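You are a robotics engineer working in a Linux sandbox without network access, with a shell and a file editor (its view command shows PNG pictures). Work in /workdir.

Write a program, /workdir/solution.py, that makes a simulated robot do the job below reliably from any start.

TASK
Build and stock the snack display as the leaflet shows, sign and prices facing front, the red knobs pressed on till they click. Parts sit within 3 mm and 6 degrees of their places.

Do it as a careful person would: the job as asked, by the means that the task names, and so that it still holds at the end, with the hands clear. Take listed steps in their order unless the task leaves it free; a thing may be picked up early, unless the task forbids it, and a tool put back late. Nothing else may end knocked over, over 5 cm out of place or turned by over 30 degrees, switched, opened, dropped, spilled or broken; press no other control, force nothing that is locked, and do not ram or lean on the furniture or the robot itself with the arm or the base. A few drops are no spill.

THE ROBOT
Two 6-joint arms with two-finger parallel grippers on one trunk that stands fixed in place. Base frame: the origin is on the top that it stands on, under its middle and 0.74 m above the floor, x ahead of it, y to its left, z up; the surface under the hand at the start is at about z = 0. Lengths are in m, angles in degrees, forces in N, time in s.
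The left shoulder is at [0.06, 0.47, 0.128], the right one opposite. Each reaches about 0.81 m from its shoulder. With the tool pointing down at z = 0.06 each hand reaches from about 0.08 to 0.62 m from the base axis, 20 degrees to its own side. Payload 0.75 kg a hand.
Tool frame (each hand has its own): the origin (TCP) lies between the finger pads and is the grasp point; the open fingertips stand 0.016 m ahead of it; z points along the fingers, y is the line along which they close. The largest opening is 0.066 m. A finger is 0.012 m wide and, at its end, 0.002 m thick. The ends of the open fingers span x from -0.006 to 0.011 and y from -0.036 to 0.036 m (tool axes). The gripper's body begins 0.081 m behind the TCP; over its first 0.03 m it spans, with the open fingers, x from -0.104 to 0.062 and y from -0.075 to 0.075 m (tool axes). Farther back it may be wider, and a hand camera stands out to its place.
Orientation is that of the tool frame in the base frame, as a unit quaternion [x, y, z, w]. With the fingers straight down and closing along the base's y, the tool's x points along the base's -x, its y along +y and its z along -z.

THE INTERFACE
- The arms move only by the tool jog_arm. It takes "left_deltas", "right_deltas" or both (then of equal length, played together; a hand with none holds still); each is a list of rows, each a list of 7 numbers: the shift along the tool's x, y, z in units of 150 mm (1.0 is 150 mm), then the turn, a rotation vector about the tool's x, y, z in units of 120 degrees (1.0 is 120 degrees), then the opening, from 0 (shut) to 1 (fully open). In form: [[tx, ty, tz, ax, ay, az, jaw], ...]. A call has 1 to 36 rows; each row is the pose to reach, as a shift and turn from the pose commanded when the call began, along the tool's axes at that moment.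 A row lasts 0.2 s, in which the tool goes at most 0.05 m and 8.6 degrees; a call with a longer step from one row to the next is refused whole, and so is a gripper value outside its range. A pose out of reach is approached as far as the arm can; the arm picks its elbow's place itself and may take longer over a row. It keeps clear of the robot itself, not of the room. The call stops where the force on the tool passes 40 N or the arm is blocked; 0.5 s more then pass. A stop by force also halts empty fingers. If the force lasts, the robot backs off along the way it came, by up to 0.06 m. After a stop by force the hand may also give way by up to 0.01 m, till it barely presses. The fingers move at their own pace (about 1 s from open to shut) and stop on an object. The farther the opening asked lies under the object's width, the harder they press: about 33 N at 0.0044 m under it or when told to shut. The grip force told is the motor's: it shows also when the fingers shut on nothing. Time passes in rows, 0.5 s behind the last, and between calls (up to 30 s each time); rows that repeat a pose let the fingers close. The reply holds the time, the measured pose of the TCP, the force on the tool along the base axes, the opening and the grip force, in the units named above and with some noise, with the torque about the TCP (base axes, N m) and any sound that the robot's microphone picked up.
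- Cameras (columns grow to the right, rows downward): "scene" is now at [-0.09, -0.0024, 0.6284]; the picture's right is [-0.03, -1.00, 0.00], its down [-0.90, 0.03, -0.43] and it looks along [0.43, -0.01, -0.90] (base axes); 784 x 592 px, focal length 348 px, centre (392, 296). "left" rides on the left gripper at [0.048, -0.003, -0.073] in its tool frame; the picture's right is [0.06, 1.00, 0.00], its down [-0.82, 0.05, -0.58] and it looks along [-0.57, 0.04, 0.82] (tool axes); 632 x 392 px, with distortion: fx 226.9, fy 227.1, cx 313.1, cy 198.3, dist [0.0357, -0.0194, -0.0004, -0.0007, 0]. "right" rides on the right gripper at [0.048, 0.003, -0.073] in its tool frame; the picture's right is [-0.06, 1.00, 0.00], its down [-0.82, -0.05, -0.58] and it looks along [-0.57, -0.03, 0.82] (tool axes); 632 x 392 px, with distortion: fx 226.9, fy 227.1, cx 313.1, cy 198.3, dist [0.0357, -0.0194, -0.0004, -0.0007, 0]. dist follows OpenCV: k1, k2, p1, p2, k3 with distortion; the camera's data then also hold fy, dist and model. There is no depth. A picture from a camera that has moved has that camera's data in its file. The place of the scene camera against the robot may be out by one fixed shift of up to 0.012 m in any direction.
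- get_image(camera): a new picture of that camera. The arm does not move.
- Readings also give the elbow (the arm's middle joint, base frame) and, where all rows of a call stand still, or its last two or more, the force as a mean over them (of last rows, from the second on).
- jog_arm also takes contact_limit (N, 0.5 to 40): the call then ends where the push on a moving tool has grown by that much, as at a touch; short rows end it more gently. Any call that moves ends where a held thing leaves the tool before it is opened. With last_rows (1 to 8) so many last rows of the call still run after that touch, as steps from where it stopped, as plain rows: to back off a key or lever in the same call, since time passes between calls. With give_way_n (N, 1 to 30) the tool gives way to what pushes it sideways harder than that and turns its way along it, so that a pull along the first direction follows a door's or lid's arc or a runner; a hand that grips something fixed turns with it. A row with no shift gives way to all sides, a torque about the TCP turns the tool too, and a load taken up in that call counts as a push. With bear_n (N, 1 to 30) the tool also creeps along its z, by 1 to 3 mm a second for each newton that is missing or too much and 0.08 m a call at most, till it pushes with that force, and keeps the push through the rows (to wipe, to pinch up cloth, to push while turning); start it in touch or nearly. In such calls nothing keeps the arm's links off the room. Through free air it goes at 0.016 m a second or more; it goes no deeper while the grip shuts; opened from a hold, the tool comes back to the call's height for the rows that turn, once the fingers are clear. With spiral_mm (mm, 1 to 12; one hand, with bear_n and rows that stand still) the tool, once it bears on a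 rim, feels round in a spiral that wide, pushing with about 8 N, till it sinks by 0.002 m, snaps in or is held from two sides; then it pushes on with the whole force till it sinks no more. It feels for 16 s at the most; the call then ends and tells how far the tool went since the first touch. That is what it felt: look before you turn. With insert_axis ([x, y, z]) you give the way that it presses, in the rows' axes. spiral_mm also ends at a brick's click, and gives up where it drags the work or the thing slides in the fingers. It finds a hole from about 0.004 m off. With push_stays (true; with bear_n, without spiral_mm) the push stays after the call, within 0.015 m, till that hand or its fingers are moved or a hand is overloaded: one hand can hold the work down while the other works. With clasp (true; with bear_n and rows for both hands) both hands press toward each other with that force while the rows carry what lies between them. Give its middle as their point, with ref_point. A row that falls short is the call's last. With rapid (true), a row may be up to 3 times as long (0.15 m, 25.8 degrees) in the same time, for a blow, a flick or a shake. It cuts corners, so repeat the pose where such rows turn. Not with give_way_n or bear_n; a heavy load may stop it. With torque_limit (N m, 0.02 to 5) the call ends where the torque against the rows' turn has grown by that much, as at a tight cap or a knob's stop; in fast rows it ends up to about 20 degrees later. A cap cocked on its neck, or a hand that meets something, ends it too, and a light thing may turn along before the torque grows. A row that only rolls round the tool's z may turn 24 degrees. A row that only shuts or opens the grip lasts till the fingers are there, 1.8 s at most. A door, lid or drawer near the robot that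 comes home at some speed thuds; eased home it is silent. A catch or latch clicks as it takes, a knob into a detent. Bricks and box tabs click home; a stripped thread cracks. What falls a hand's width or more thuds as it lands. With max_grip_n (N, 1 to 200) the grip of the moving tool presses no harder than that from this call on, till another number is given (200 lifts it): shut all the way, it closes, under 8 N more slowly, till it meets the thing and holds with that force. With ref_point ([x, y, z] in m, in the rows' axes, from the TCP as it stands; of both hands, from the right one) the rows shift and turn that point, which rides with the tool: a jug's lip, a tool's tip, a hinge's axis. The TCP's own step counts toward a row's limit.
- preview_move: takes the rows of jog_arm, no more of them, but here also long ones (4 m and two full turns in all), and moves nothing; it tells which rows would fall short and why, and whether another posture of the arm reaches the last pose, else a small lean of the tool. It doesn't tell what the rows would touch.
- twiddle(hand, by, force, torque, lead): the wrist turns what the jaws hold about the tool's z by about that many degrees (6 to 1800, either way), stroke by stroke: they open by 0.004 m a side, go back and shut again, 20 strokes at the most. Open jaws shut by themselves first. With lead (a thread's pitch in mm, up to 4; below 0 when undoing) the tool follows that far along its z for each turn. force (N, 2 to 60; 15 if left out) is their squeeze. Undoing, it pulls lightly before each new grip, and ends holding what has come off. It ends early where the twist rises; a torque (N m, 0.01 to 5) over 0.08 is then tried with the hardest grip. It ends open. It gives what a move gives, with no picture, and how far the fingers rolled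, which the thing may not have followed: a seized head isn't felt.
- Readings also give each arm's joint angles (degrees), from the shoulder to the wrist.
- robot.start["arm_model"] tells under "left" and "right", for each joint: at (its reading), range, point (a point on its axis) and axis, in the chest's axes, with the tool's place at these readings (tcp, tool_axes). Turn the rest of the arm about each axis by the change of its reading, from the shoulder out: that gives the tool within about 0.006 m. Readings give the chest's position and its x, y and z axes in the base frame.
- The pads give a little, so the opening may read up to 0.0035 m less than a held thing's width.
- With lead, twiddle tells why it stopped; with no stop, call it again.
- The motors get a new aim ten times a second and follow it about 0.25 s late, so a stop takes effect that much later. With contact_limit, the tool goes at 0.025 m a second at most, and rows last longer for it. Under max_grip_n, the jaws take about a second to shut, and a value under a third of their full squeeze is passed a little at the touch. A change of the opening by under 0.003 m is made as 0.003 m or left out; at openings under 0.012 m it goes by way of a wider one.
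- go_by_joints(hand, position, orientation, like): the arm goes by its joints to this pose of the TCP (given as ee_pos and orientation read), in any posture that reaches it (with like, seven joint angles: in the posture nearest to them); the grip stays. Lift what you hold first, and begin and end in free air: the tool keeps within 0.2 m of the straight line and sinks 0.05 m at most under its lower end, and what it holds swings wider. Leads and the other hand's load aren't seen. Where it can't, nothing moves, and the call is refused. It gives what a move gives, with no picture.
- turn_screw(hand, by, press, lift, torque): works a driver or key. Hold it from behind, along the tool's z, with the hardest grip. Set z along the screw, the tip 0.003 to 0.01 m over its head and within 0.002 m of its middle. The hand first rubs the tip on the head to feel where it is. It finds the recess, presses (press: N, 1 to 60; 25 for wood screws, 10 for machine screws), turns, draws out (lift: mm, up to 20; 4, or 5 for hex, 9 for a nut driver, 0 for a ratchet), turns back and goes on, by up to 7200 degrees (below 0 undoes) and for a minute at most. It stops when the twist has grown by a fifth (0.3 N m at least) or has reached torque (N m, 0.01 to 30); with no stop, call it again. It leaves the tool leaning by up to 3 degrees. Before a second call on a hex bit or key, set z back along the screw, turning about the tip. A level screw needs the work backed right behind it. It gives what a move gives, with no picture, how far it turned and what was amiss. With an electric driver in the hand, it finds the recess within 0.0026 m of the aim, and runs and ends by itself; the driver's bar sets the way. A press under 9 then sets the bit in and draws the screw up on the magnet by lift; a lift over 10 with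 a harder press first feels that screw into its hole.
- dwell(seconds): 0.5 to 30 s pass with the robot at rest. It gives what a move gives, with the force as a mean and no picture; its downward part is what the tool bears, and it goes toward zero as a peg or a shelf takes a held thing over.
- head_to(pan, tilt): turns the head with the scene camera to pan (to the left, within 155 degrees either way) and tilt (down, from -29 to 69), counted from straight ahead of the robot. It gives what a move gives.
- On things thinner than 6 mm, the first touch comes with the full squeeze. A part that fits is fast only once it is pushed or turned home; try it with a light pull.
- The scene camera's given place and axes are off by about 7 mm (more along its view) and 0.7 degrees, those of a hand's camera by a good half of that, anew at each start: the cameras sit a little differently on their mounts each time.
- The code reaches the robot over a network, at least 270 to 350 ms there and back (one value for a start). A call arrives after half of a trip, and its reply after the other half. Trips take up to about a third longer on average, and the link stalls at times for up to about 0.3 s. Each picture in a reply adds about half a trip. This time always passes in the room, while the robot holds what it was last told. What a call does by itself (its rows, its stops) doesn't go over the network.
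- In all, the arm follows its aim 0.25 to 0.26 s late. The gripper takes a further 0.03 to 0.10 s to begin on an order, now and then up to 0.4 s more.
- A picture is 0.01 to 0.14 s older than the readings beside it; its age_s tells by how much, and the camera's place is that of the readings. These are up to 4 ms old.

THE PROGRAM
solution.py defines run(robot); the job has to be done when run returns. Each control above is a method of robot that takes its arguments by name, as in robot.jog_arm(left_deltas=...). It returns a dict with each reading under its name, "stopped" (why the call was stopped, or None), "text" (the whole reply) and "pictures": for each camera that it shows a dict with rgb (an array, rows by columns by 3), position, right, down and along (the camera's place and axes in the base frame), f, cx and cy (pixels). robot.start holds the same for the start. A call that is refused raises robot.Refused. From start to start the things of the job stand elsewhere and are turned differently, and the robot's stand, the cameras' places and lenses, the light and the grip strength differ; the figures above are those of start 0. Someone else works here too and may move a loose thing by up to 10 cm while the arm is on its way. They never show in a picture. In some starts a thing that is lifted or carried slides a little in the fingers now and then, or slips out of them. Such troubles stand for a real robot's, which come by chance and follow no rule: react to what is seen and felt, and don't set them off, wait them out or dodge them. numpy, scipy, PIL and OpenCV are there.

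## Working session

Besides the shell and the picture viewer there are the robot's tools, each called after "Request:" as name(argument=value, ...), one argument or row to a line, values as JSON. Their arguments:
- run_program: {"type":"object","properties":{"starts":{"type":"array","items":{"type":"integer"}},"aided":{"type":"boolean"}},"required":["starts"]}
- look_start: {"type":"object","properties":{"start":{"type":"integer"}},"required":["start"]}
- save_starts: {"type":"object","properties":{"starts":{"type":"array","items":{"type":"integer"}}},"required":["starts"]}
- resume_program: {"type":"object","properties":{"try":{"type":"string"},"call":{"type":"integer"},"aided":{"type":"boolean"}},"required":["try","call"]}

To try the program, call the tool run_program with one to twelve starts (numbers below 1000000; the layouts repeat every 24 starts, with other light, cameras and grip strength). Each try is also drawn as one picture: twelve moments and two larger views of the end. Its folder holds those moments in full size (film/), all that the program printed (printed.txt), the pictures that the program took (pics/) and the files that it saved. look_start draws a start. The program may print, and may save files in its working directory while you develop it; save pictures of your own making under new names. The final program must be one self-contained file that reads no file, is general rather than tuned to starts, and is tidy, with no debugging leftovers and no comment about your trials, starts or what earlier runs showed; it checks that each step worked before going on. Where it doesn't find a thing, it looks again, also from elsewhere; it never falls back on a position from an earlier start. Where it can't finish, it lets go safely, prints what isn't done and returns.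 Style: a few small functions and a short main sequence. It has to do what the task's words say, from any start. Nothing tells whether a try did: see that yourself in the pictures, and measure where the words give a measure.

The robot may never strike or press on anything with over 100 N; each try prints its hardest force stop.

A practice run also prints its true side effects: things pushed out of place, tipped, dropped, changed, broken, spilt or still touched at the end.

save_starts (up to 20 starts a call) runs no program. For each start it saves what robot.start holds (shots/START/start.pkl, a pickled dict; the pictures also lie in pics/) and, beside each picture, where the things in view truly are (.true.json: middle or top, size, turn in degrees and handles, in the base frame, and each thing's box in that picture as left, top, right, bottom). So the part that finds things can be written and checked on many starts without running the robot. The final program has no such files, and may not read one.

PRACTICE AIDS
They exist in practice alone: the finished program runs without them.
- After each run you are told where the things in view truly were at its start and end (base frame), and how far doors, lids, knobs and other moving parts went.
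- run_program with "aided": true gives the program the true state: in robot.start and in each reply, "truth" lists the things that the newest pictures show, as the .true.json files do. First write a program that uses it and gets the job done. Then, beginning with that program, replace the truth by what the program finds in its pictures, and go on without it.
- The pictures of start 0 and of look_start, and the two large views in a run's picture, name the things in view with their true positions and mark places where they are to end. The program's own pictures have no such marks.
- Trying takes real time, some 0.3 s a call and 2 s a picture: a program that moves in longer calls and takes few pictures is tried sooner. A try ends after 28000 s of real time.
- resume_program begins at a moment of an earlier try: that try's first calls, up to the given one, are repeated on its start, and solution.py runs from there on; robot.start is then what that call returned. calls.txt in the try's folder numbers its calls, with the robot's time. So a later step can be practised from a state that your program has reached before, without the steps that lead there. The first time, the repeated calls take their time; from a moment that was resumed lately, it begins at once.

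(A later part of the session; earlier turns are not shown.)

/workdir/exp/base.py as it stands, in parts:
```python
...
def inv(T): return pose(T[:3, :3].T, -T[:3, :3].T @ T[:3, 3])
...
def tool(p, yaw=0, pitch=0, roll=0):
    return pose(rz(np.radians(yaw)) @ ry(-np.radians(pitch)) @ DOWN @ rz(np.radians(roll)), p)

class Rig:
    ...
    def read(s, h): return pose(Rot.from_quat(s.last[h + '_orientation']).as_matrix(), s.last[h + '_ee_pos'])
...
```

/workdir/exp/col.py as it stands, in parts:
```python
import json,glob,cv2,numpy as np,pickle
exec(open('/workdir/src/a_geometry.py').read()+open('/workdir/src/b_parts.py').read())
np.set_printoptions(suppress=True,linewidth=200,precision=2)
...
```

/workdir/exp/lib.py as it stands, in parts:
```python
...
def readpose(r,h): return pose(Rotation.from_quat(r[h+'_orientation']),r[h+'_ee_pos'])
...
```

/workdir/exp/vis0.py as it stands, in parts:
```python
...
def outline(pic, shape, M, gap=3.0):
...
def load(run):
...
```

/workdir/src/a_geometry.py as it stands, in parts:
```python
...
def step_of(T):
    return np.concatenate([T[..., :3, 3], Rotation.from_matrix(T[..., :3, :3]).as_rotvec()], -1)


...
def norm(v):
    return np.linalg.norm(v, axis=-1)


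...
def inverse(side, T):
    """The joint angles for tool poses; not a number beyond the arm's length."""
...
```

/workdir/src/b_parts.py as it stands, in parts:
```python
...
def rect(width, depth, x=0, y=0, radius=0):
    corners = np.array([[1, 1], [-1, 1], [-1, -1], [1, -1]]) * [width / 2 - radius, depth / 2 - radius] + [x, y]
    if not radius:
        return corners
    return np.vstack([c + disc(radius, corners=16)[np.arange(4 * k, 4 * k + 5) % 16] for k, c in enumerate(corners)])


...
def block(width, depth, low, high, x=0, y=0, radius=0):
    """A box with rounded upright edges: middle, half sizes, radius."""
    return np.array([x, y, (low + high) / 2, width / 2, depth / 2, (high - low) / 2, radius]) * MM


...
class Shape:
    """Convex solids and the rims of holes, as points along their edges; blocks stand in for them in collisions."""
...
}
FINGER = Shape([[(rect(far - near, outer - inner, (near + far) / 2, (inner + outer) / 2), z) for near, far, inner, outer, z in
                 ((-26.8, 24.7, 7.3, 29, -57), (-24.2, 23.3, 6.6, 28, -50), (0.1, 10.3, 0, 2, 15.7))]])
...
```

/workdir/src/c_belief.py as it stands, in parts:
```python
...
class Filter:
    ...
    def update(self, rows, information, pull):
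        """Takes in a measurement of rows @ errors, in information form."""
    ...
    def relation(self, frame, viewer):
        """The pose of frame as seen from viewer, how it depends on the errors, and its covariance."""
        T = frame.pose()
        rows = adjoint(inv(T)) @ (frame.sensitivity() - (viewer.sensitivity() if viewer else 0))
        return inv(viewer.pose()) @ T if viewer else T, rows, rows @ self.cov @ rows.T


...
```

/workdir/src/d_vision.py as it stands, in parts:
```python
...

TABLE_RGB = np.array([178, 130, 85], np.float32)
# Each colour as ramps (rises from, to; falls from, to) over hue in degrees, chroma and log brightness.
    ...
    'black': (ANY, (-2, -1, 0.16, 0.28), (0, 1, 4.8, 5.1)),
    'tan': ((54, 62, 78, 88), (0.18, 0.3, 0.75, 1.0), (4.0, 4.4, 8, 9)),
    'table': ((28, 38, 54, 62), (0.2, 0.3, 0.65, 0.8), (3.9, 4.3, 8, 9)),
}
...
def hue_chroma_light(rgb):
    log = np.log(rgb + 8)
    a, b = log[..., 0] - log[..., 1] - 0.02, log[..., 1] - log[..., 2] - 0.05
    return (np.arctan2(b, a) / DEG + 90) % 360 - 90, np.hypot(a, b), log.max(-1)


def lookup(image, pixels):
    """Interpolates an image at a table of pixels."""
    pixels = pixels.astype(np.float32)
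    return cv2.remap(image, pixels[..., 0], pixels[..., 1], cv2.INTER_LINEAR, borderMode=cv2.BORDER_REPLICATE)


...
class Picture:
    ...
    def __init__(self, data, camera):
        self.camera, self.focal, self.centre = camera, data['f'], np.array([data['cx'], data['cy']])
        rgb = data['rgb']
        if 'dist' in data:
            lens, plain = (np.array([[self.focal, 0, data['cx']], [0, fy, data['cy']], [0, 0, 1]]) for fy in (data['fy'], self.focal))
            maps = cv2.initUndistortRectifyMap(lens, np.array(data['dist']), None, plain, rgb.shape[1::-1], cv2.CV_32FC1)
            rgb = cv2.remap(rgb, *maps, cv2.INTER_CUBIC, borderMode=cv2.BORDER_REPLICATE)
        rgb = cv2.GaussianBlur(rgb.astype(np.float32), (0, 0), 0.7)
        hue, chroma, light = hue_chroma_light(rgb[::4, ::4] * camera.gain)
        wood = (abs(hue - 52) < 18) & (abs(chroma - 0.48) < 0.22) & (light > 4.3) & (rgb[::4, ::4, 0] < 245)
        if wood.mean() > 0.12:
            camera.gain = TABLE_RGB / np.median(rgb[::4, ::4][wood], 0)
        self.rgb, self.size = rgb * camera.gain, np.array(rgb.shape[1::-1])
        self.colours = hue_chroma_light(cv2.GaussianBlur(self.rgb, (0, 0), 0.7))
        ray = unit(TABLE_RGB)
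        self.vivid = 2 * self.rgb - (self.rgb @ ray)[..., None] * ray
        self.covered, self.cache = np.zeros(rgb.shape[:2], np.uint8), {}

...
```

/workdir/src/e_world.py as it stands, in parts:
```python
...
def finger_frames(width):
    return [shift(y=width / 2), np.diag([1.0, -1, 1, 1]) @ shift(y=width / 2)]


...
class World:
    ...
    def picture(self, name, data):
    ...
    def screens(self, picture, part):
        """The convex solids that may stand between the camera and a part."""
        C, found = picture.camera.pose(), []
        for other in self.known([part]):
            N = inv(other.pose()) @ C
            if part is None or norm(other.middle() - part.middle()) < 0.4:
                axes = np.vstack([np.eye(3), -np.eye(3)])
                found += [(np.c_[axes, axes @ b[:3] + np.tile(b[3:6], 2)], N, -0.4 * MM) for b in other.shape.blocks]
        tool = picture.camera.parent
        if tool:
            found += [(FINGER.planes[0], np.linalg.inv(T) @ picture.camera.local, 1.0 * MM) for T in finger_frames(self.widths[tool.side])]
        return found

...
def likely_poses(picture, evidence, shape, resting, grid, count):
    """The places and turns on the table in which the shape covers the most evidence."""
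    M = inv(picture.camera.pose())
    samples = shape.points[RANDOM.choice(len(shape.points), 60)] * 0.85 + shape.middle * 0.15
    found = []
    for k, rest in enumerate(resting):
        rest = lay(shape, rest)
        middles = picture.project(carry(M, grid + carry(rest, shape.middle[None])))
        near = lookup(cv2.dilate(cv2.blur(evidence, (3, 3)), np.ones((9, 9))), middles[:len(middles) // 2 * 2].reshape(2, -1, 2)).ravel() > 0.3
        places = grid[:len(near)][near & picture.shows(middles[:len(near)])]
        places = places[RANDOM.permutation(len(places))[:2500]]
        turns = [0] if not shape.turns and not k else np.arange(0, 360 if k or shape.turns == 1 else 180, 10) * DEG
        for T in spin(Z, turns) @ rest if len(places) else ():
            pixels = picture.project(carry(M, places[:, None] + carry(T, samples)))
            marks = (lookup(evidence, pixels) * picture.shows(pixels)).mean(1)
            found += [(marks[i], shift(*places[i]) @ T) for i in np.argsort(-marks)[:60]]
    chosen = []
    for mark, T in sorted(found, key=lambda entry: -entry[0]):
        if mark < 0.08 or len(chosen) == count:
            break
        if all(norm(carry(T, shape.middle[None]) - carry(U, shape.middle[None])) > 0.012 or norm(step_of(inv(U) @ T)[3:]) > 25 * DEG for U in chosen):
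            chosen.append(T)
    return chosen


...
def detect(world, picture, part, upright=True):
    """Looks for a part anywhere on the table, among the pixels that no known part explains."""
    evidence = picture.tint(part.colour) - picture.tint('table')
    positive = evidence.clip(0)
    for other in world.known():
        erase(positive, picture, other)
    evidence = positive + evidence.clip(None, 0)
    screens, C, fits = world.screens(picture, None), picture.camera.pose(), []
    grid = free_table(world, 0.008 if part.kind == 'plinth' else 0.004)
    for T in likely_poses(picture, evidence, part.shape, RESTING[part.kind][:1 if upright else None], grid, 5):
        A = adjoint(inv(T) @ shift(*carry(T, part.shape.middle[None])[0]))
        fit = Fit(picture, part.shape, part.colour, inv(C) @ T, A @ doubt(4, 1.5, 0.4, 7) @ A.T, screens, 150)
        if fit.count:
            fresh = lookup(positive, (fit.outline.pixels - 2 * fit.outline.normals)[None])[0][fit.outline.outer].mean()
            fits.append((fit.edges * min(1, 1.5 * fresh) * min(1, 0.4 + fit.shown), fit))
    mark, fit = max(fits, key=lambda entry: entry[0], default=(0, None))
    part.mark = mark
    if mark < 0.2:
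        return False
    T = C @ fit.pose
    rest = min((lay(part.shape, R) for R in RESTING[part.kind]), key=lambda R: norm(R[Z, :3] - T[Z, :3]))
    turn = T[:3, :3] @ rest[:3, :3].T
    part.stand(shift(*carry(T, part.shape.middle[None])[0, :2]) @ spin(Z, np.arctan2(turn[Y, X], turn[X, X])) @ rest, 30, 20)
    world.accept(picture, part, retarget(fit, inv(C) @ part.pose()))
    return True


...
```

View /workdir/v/a.jpg

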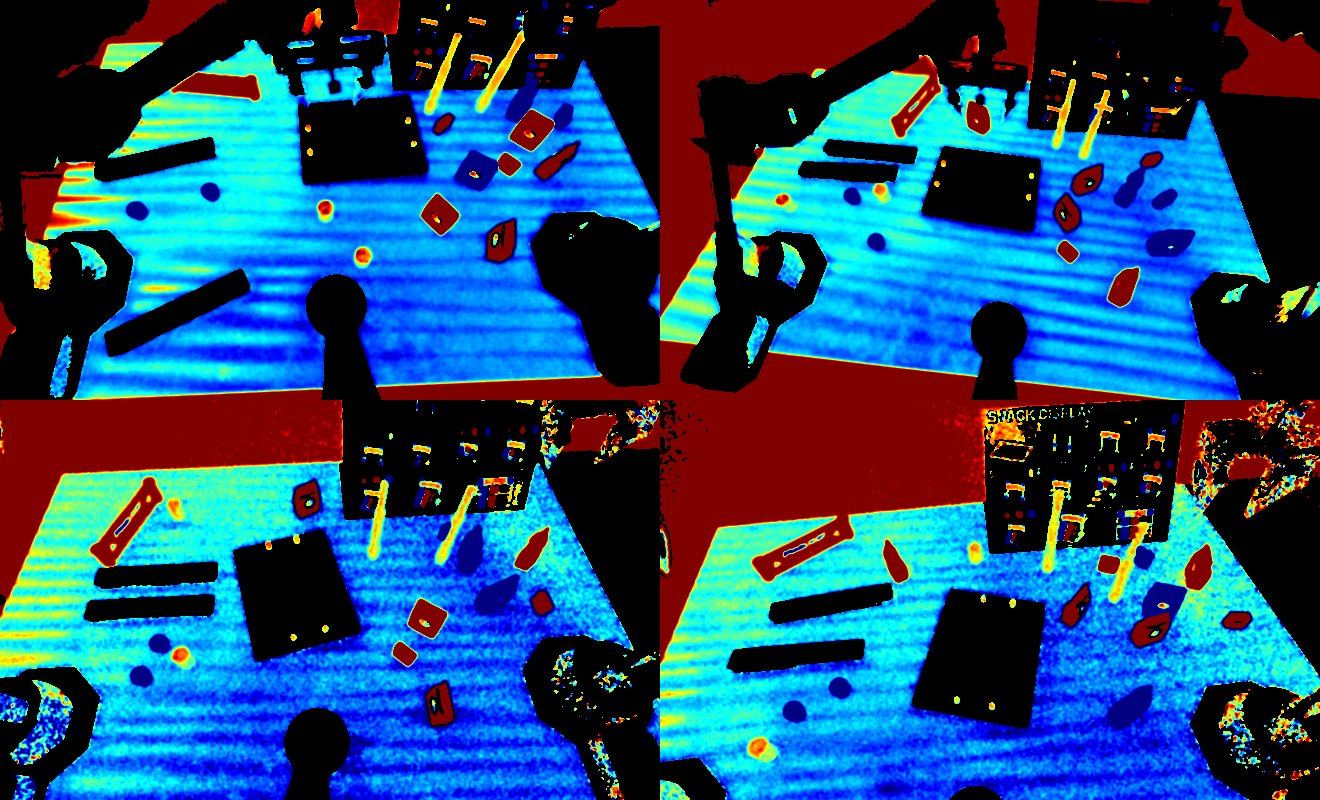

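```bash
cd /workdir; python - <<'E'
import re
s=open('src/d_vision.py').read()
s=s.replace("""        hue, chroma, light = hue_chroma_light(rgb[::4, ::4] * camera.gain)
        wood = (abs(hue - 52) < 18) & (abs(chroma - 0.48) < 0.22) & (light > 4.3) & (rgb[::4, ::4, 0] < 245)
        if wood.mean() > 0.12:
            camera.gain = TABLE_RGB / np.median(rgb[::4, ::4][wood], 0)
        self.rgb, self.size = rgb * camera.gain, np.array(rgb.shape[1::-1])
        self.colours = hue_chroma_light(cv2.GaussianBlur(self.rgb, (0, 0), 0.7))
""","""        small = cv2.resize(rgb, None, fx=0.25, fy=0.25, interpolation=cv2.INTER_AREA)
        for leeway in (18, 9):
            wood = wooden(small * camera.gain, TABLE_HUE, leeway) & (small[..., 0] < 245)
            if wood.mean() > 0.12:
                camera.gain = TABLE_RGB / np.median(small[wood], 0)
        self.rgb, self.size = rgb * camera.gain, np.array(rgb.shape[1::-1])
        hue, chroma, light = hue_chroma_light(cv2.GaussianBlur(self.rgb, (0, 0), 0.7))
        drift = cv2.resize(table_hue(small * camera.gain), tuple(self.size)) - TABLE_HUE
        self.colours = hue - drift * (abs(hue - 60) < 30), chroma, light
""")
s=s.replace("""def lookup(""","""def wooden(rgb, around, leeway):
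    hue, chroma, light = hue_chroma_light(rgb)
    return (abs(hue - around) < leeway) & (abs(chroma - 0.46) < 0.22) & (light > 4.3)


def table_hue(rgb):
    \"\"\"The hue of the table near each pixel, which drifts with the light.\"\"\"
    hue, around = hue_chroma_light(rgb)[0], TABLE_HUE
    for leeway in (13, 8, 7):
        wood = wooden(rgb, around, leeway).astype(np.float32)
        around = (cv2.GaussianBlur(wood * hue, (0, 0), 8) + 0.02 * TABLE_HUE) / (cv2.GaussianBlur(wood, (0, 0), 8) + 0.02)
    return around


def lookup(""")
s=s.replace("TABLE_RGB = np.array([178, 130, 85], np.float32)","TABLE_RGB, TABLE_HUE = np.array([178, 130, 85], np.float32), 51")
s=s.replace("'tan': ((54, 62, 78, 88)","'tan': ((54, 60, 78, 88)").replace("'table': ((28, 38, 54, 62)","'table': ((28, 38, 54, 59)")
open('src/d_vision.py','w').write(s)
s=open('src/e_world.py').read()
s=s.replace("""    samples = shape.points[RANDOM.choice(len(shape.points), 60)] * 0.85 + shape.middle * 0.15
""","""    samples = shape.points[RANDOM.choice(len(shape.points), 60)] * 0.85 + shape.middle * 0.15
    evidence = evidence - 0.8 * cv2.blur(evidence.clip(0), (int(1500 * np.ptp(shape.corners, axis=0)[Y]) + 15,) * 2)
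""")
s=s.replace("ravel() > 0.3","ravel() > 0.2").replace("if mark < 0.08 or","if mark < 0.02 or")
s=s.replace("> 0.012 or norm(step_of(inv(U) @ T)[3:]) > 25 * DEG","> 0.018 or norm(step_of(inv(U) @ T)[3:]) > 25 * DEG")
s=s.replace("grid, 5):","grid, 6):")
open('src/e_world.py','w').write(s)
E
(python exp/det.py $(seq 0 11) > /tmp/o1 &  python exp/det.py $(seq 12 23) > /tmp/o2; wait); cat /tmp/o1 /tmp/o2 | sed 's/ knob:?(0\.[6-9].)//g; s/ blue tag:?(0\.[6-9].)//'
```

```text
0 7.1s leaf [ 0.48 -0.17  0.47 -0.38]
1 7.9s leaf [ 0.52 -0.08  0.52 -0.2 ] mast:17mm,0d(0.36) riser:258mm,0d(0.22)
2 6.4s leaf [ 0.53 -0.14  0.53 -0.43] header:65mm,-21d(0.25)
3 6.5s leaf [ 0.53 -0.02  0.53 -0.14] mast:MISS(0.06)
4 6.5s leaf [ 0.46 -0.02  0.46 -0.44] header:37mm,0d(0.71)
5 6.3s leaf [ 0.4  -0.26  0.4  -0.61]
6 6.4s leaf [ 0.47 -0.22  0.45 -0.52] header:53mm,-19d(0.20)
7 5.7s leaf [ 0.53 -0.04  0.53 -0.11] green bag:MISS(0.18)
8 6.8s leaf [ 0.49 -0.07  0.49 -0.49] pink tag:27mm,28d(0.33)
9 7.7s leaf [ 0.51 -0.02  0.51 -0.11] mast:34mm,0d(0.33)
10 7.8s leaf [ 0.5  -0.07  0.51 -0.24] green bag:121mm,36d(0.27) green tag:470mm,-3d(0.56)
11 6.8s leaf [ 0.54 -0.04  0.54 -0.12] plinth:16mm,180d(0.49) header:7mm,-3d(0.44) blue bag:16mm,0d(0.43) green tag:14mm,-7d(0.41)
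12 6.1s leaf [ 0.53 -0.08  0.52 -0.51]
13 7.1s leaf [ 0.54 -0.02  0.54 -0.19] riser:698mm,0d(0.25)
14 7.5s leaf [ 0.51 -0.1   0.52 -0.27]
15 6.4s leaf [ 0.54 -0.13  0.54 -0.19] mast:603mm,0d(0.24)
16 6.3s leaf [ 0.39  0.08  0.39 -0.18] green bag:MISS(0.08)
17 6.1s leaf [ 0.52 -0.03  0.52 -0.22] pink bag:MISS(0.18) blue bag:7mm,6d(0.40)
18 7.5s leaf [ 0.52 -0.    0.52 -0.17] shelf:25mm,0d(0.61) shelf:481mm,79d(0.44) mast:26mm,0d(0.62)
19 7.4s leaf [ 0.53 -0.01  0.53 -0.19]
20 7.1s leaf [ 0.53 -0.03  0.52 -0.19] green bag:26mm,-55d(0.44)
21 6.6s leaf [ 0.53  0.01  0.53 -0.05] mast:MISS(0.07)
22 7.0s leaf [ 0.51 -0.17  0.51 -0.37]
23 6.6s leaf [ 0.53  0.01  0.52 -0.12] green bag:MISS(0.14)
```

```bash
cd /workdir; python - <<'E'
s=open('src/b_parts.py').read()
a=s.index("FINGER = Shape"); b=s.index("KIT = ")
s=s[:a]+s[b:].rstrip()+'''


def fingers(width):
    """The two fingers in the tool's axes."""
    sections = ((-24.2, 23.3, 6.6, 28, -50), (0.1, 10.3, 0, 2, 15.7))
    return Shape([[(rect(b - a, outer - inner, (a + b) / 2, s * (width / MM + inner + outer) / 2), z) for a, b, inner, outer, z in sections]
                  for s in (-1, 1)], blocks=[block(20, 20, -50, 16)])


'''
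open('src/b_parts.py','w').write(s)
s=open('src/e_world.py').read()
s=s.replace("found += [(FINGER.planes[0], np.linalg.inv(T) @ picture.camera.local, 1.0 * MM) for T in finger_frames(self.widths[tool.side])]","found += [(planes, picture.camera.local, 1.0 * MM) for planes in fingers(self.widths[tool.side]).planes]")
open('src/e_world.py','w').write(s)
E
cat >> exp/lib.py <<'E'
def looks(run):
    L=json.load(open(f'/workdir/runs/{run}/log.json')); F=[f for f in sorted(glob.glob(f'/workdir/runs/{run}/pics/*.png')) if '/000_' not in f]
    return list(zip([e for e in L if e['kind']=='look'],F))
def world_of(s):
    st=pickle.load(open(f'/workdir/shots/{s}/start.pkl','rb')); return World({h:inverse(h,readpose(st,h)) for h in SIDES},st['pictures']),st
def mount(c): x=step_of(inv(c.nominal)@c.local); return np.r_[x[:3]/MM,x[3:]/DEG].round(1)
E
cat > exp/fing.py <<'E'
exec(open('/workdir/exp/lib.py').read())
ims=[]
for s,h in ((9,'left'),(5,'left'),(2,'right'),(8,'right')):
    w,st=world_of(s); p=w.picture(h,st['pictures'][h]); c=w.cameras[h]
    S=fingers(0.066); M,rows,cov=w.belief.relation(w.tools[h],c); f=Fit(p,S,'black',M,cov)
    w.belief.update(rows,f.information,f.pull); print(s,h,mount(c),'q %.2f %.2f n %d'%(f.edges,f.paint,f.count),np.sqrt(np.diag(w.belief.cov[c.slots,c.slots]))*[1e3,1e3,1e3,57,57,57])
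    im=cv2.resize(np.clip(255*(p.rgb[:,:,::-1].clip(0)/255)**.6,0,255).astype('u1'),None,fx=1.3,fy=1.3)
    for u in f.outline.pixels: cv2.circle(im,tuple(np.round((u+.5)*1.3-.5).astype(int)),1,(255,255,0),-1)
    ims.append(im[130:])
cv2.imwrite('/workdir/v/a.jpg',np.vstack([np.hstack(ims[i:i+2]) for i in range(0,len(ims),2)]),[1,88])
E
python exp/fing.py
```

```text
9 left [3.5 0.7 4.1 0.5 0.5 0.1] q 0.51 0.37 n 344 [0.23 0.19 0.13 0.1  0.12 0.09]
5 left [ 5.5 -0.8  2.2  0.7  0.6 -0.3] q 0.44 0.23 n 349 [0.24 0.2  0.14 0.11 0.13 0.09]
2 right [ 1.  -0.2  7.4  0.2 -0.1 -0.2] q 0.52 0.23 n 337 [0.22 0.19 0.13 0.1  0.11 0.08]
8 right [-0.8  1.8 -1.   0.5  0.3 -0.1] q 0.47 0.44 n 414 [0.2  0.19 0.12 0.1  0.1  0.08]
```

View /workdir/v/a.jpg

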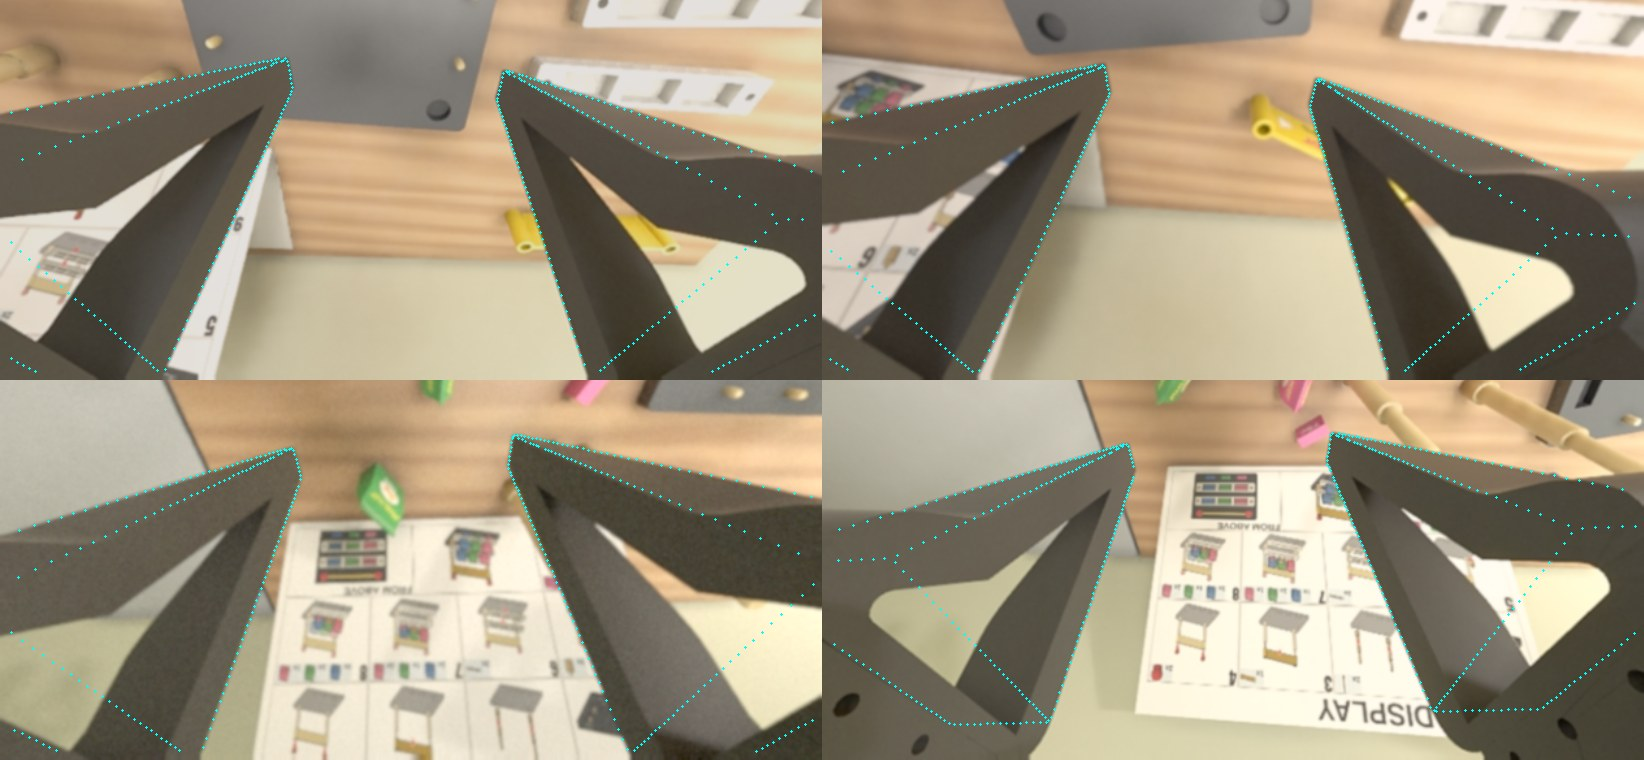

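```bash
cd /workdir; ls -la . src exp runs
```

```text
.:
total 60
drwxr-xr-x 10 agent agent 4096 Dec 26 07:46 .
drwxr-xr-x 22 root  root  4096 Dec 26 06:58 ..
drwxr-xr-x  2 agent agent 4096 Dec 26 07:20 dev
drwxr-xr-x  2 agent agent 4096 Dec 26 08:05 exp
-rw-r--r--  1 agent agent  810 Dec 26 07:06 leaf.py
drwxr-xr-x  2 agent agent 4096 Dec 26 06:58 pics
drwxr-xr-x 14 agent agent 4096 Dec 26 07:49 runs
drwxr-xr-x 26 agent agent 4096 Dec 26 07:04 shots
-rw-r--r--  1 agent agent 4698 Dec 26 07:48 solution.py
drwxr-xr-x  2 agent agent 4096 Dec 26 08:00 src
drwxr-xr-x  3 agent agent 4096 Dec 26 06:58 start0
drwxr-xr-x  2 agent agent 4096 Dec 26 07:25 v

exp:
total 6044
drwxr-xr-x  2 agent agent    4096 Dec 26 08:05 .
drwxr-xr-x 10 agent agent    4096 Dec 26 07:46 ..
-rw-r--r--  1 agent agent    3151 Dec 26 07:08 base.py
-rw-r--r--  1 agent agent 5925519 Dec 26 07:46 col.pkl
-rw-r--r--  1 agent agent    2775 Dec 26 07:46 col.py
-rw-r--r--  1 agent agent    1160 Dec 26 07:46 col2.py
-rw-r--r--  1 agent agent    1365 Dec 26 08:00 det.py
-rw-r--r--  1 agent agent    1097 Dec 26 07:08 e1.py
-rw-r--r--  1 agent agent    3680 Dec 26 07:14 e2.py
-rw-r--r--  1 agent agent    2557 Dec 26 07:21 e3.py
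-rw-r--r--  1 agent agent    4458 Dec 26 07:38 e4.py
-rw-r--r--  1 agent agent    1547 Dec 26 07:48 e5.py
-rw-r--r--  1 agent agent     792 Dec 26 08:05 fing.py
-rw-r--r--  1 agent agent   98558 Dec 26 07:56 keep.npz
-rw-r--r--  1 agent agent    2047 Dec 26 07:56 keep.py
-rw-r--r--  1 agent agent    1246 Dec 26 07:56 keep2.py
-rw-r--r--  1 agent agent    1580 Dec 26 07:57 keep3.py
-rw-r--r--  1 agent agent     656 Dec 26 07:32 lay.py
-rw-r--r--  1 agent agent     933 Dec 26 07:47 leaf.py
-rw-r--r--  1 agent agent    1699 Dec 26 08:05 lib.py
-rw-r--r--  1 agent agent   31263 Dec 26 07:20 pl.pkl
-rw-r--r--  1 agent agent    1156 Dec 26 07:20 t1.py
-rw-r--r--  1 agent agent    2357 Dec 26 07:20 t2.py
-rw-r--r--  1 agent agent    4785 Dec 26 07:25 t3.py
-rw-r--r--  1 agent agent    1979 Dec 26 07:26 t4.py
-rw-r--r--  1 agent agent     597 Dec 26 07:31 t5.py
-rw-r--r--  1 agent agent    1105 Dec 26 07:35 t6.py
-rw-r--r--  1 agent agent    1052 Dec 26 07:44 t7.py
-rw-r--r--  1 agent agent     539 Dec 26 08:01 tint.py
-rw-r--r--  1 agent agent    8382 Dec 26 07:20 vis0.py

runs:
total 56
drwxr-xr-x 14 agent agent 4096 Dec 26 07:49 .
drwxr-xr-x 10 agent agent 4096 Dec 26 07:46 ..
drwxr-xr-x  3 agent agent 4096 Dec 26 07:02 002_start1
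drwxr-xr-x  4 agent agent 4096 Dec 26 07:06 004_start9
drwxr-xr-x  4 agent agent 4096 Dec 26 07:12 005_start9
drwxr-xr-x  4 agent agent 4096 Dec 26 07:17 006_start2
drwxr-xr-x  4 agent agent 4096 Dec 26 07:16 006_start5
drwxr-xr-x  4 agent agent 4096 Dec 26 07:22 007_start10
drwxr-xr-x  4 agent agent 4096 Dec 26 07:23 007_start8
drwxr-xr-x  4 agent agent 4096 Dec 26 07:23 007_start9
drwxr-xr-x  4 agent agent 4096 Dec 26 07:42 008_start12
drwxr-xr-x  4 agent agent 4096 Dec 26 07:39 008_start9
drwxr-xr-x  4 agent agent 4096 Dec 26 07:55 009_start12
drwxr-xr-x  4 agent agent 4096 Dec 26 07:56 009_start9

src:
total 56
drwxr-xr-x  2 agent agent  4096 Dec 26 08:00 .
drwxr-xr-x 10 agent agent  4096 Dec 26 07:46 ..
-rw-r--r--  1 agent agent  4206 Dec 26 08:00 a_geometry.py
-rw-r--r--  1 agent agent  6198 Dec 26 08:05 b_parts.py
-rw-r--r--  1 agent agent  6072 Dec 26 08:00 c_belief.py
-rw-r--r--  1 agent agent 11929 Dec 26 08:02 d_vision.py
-rw-r--r--  1 agent agent 11417 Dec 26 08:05 e_world.py
```

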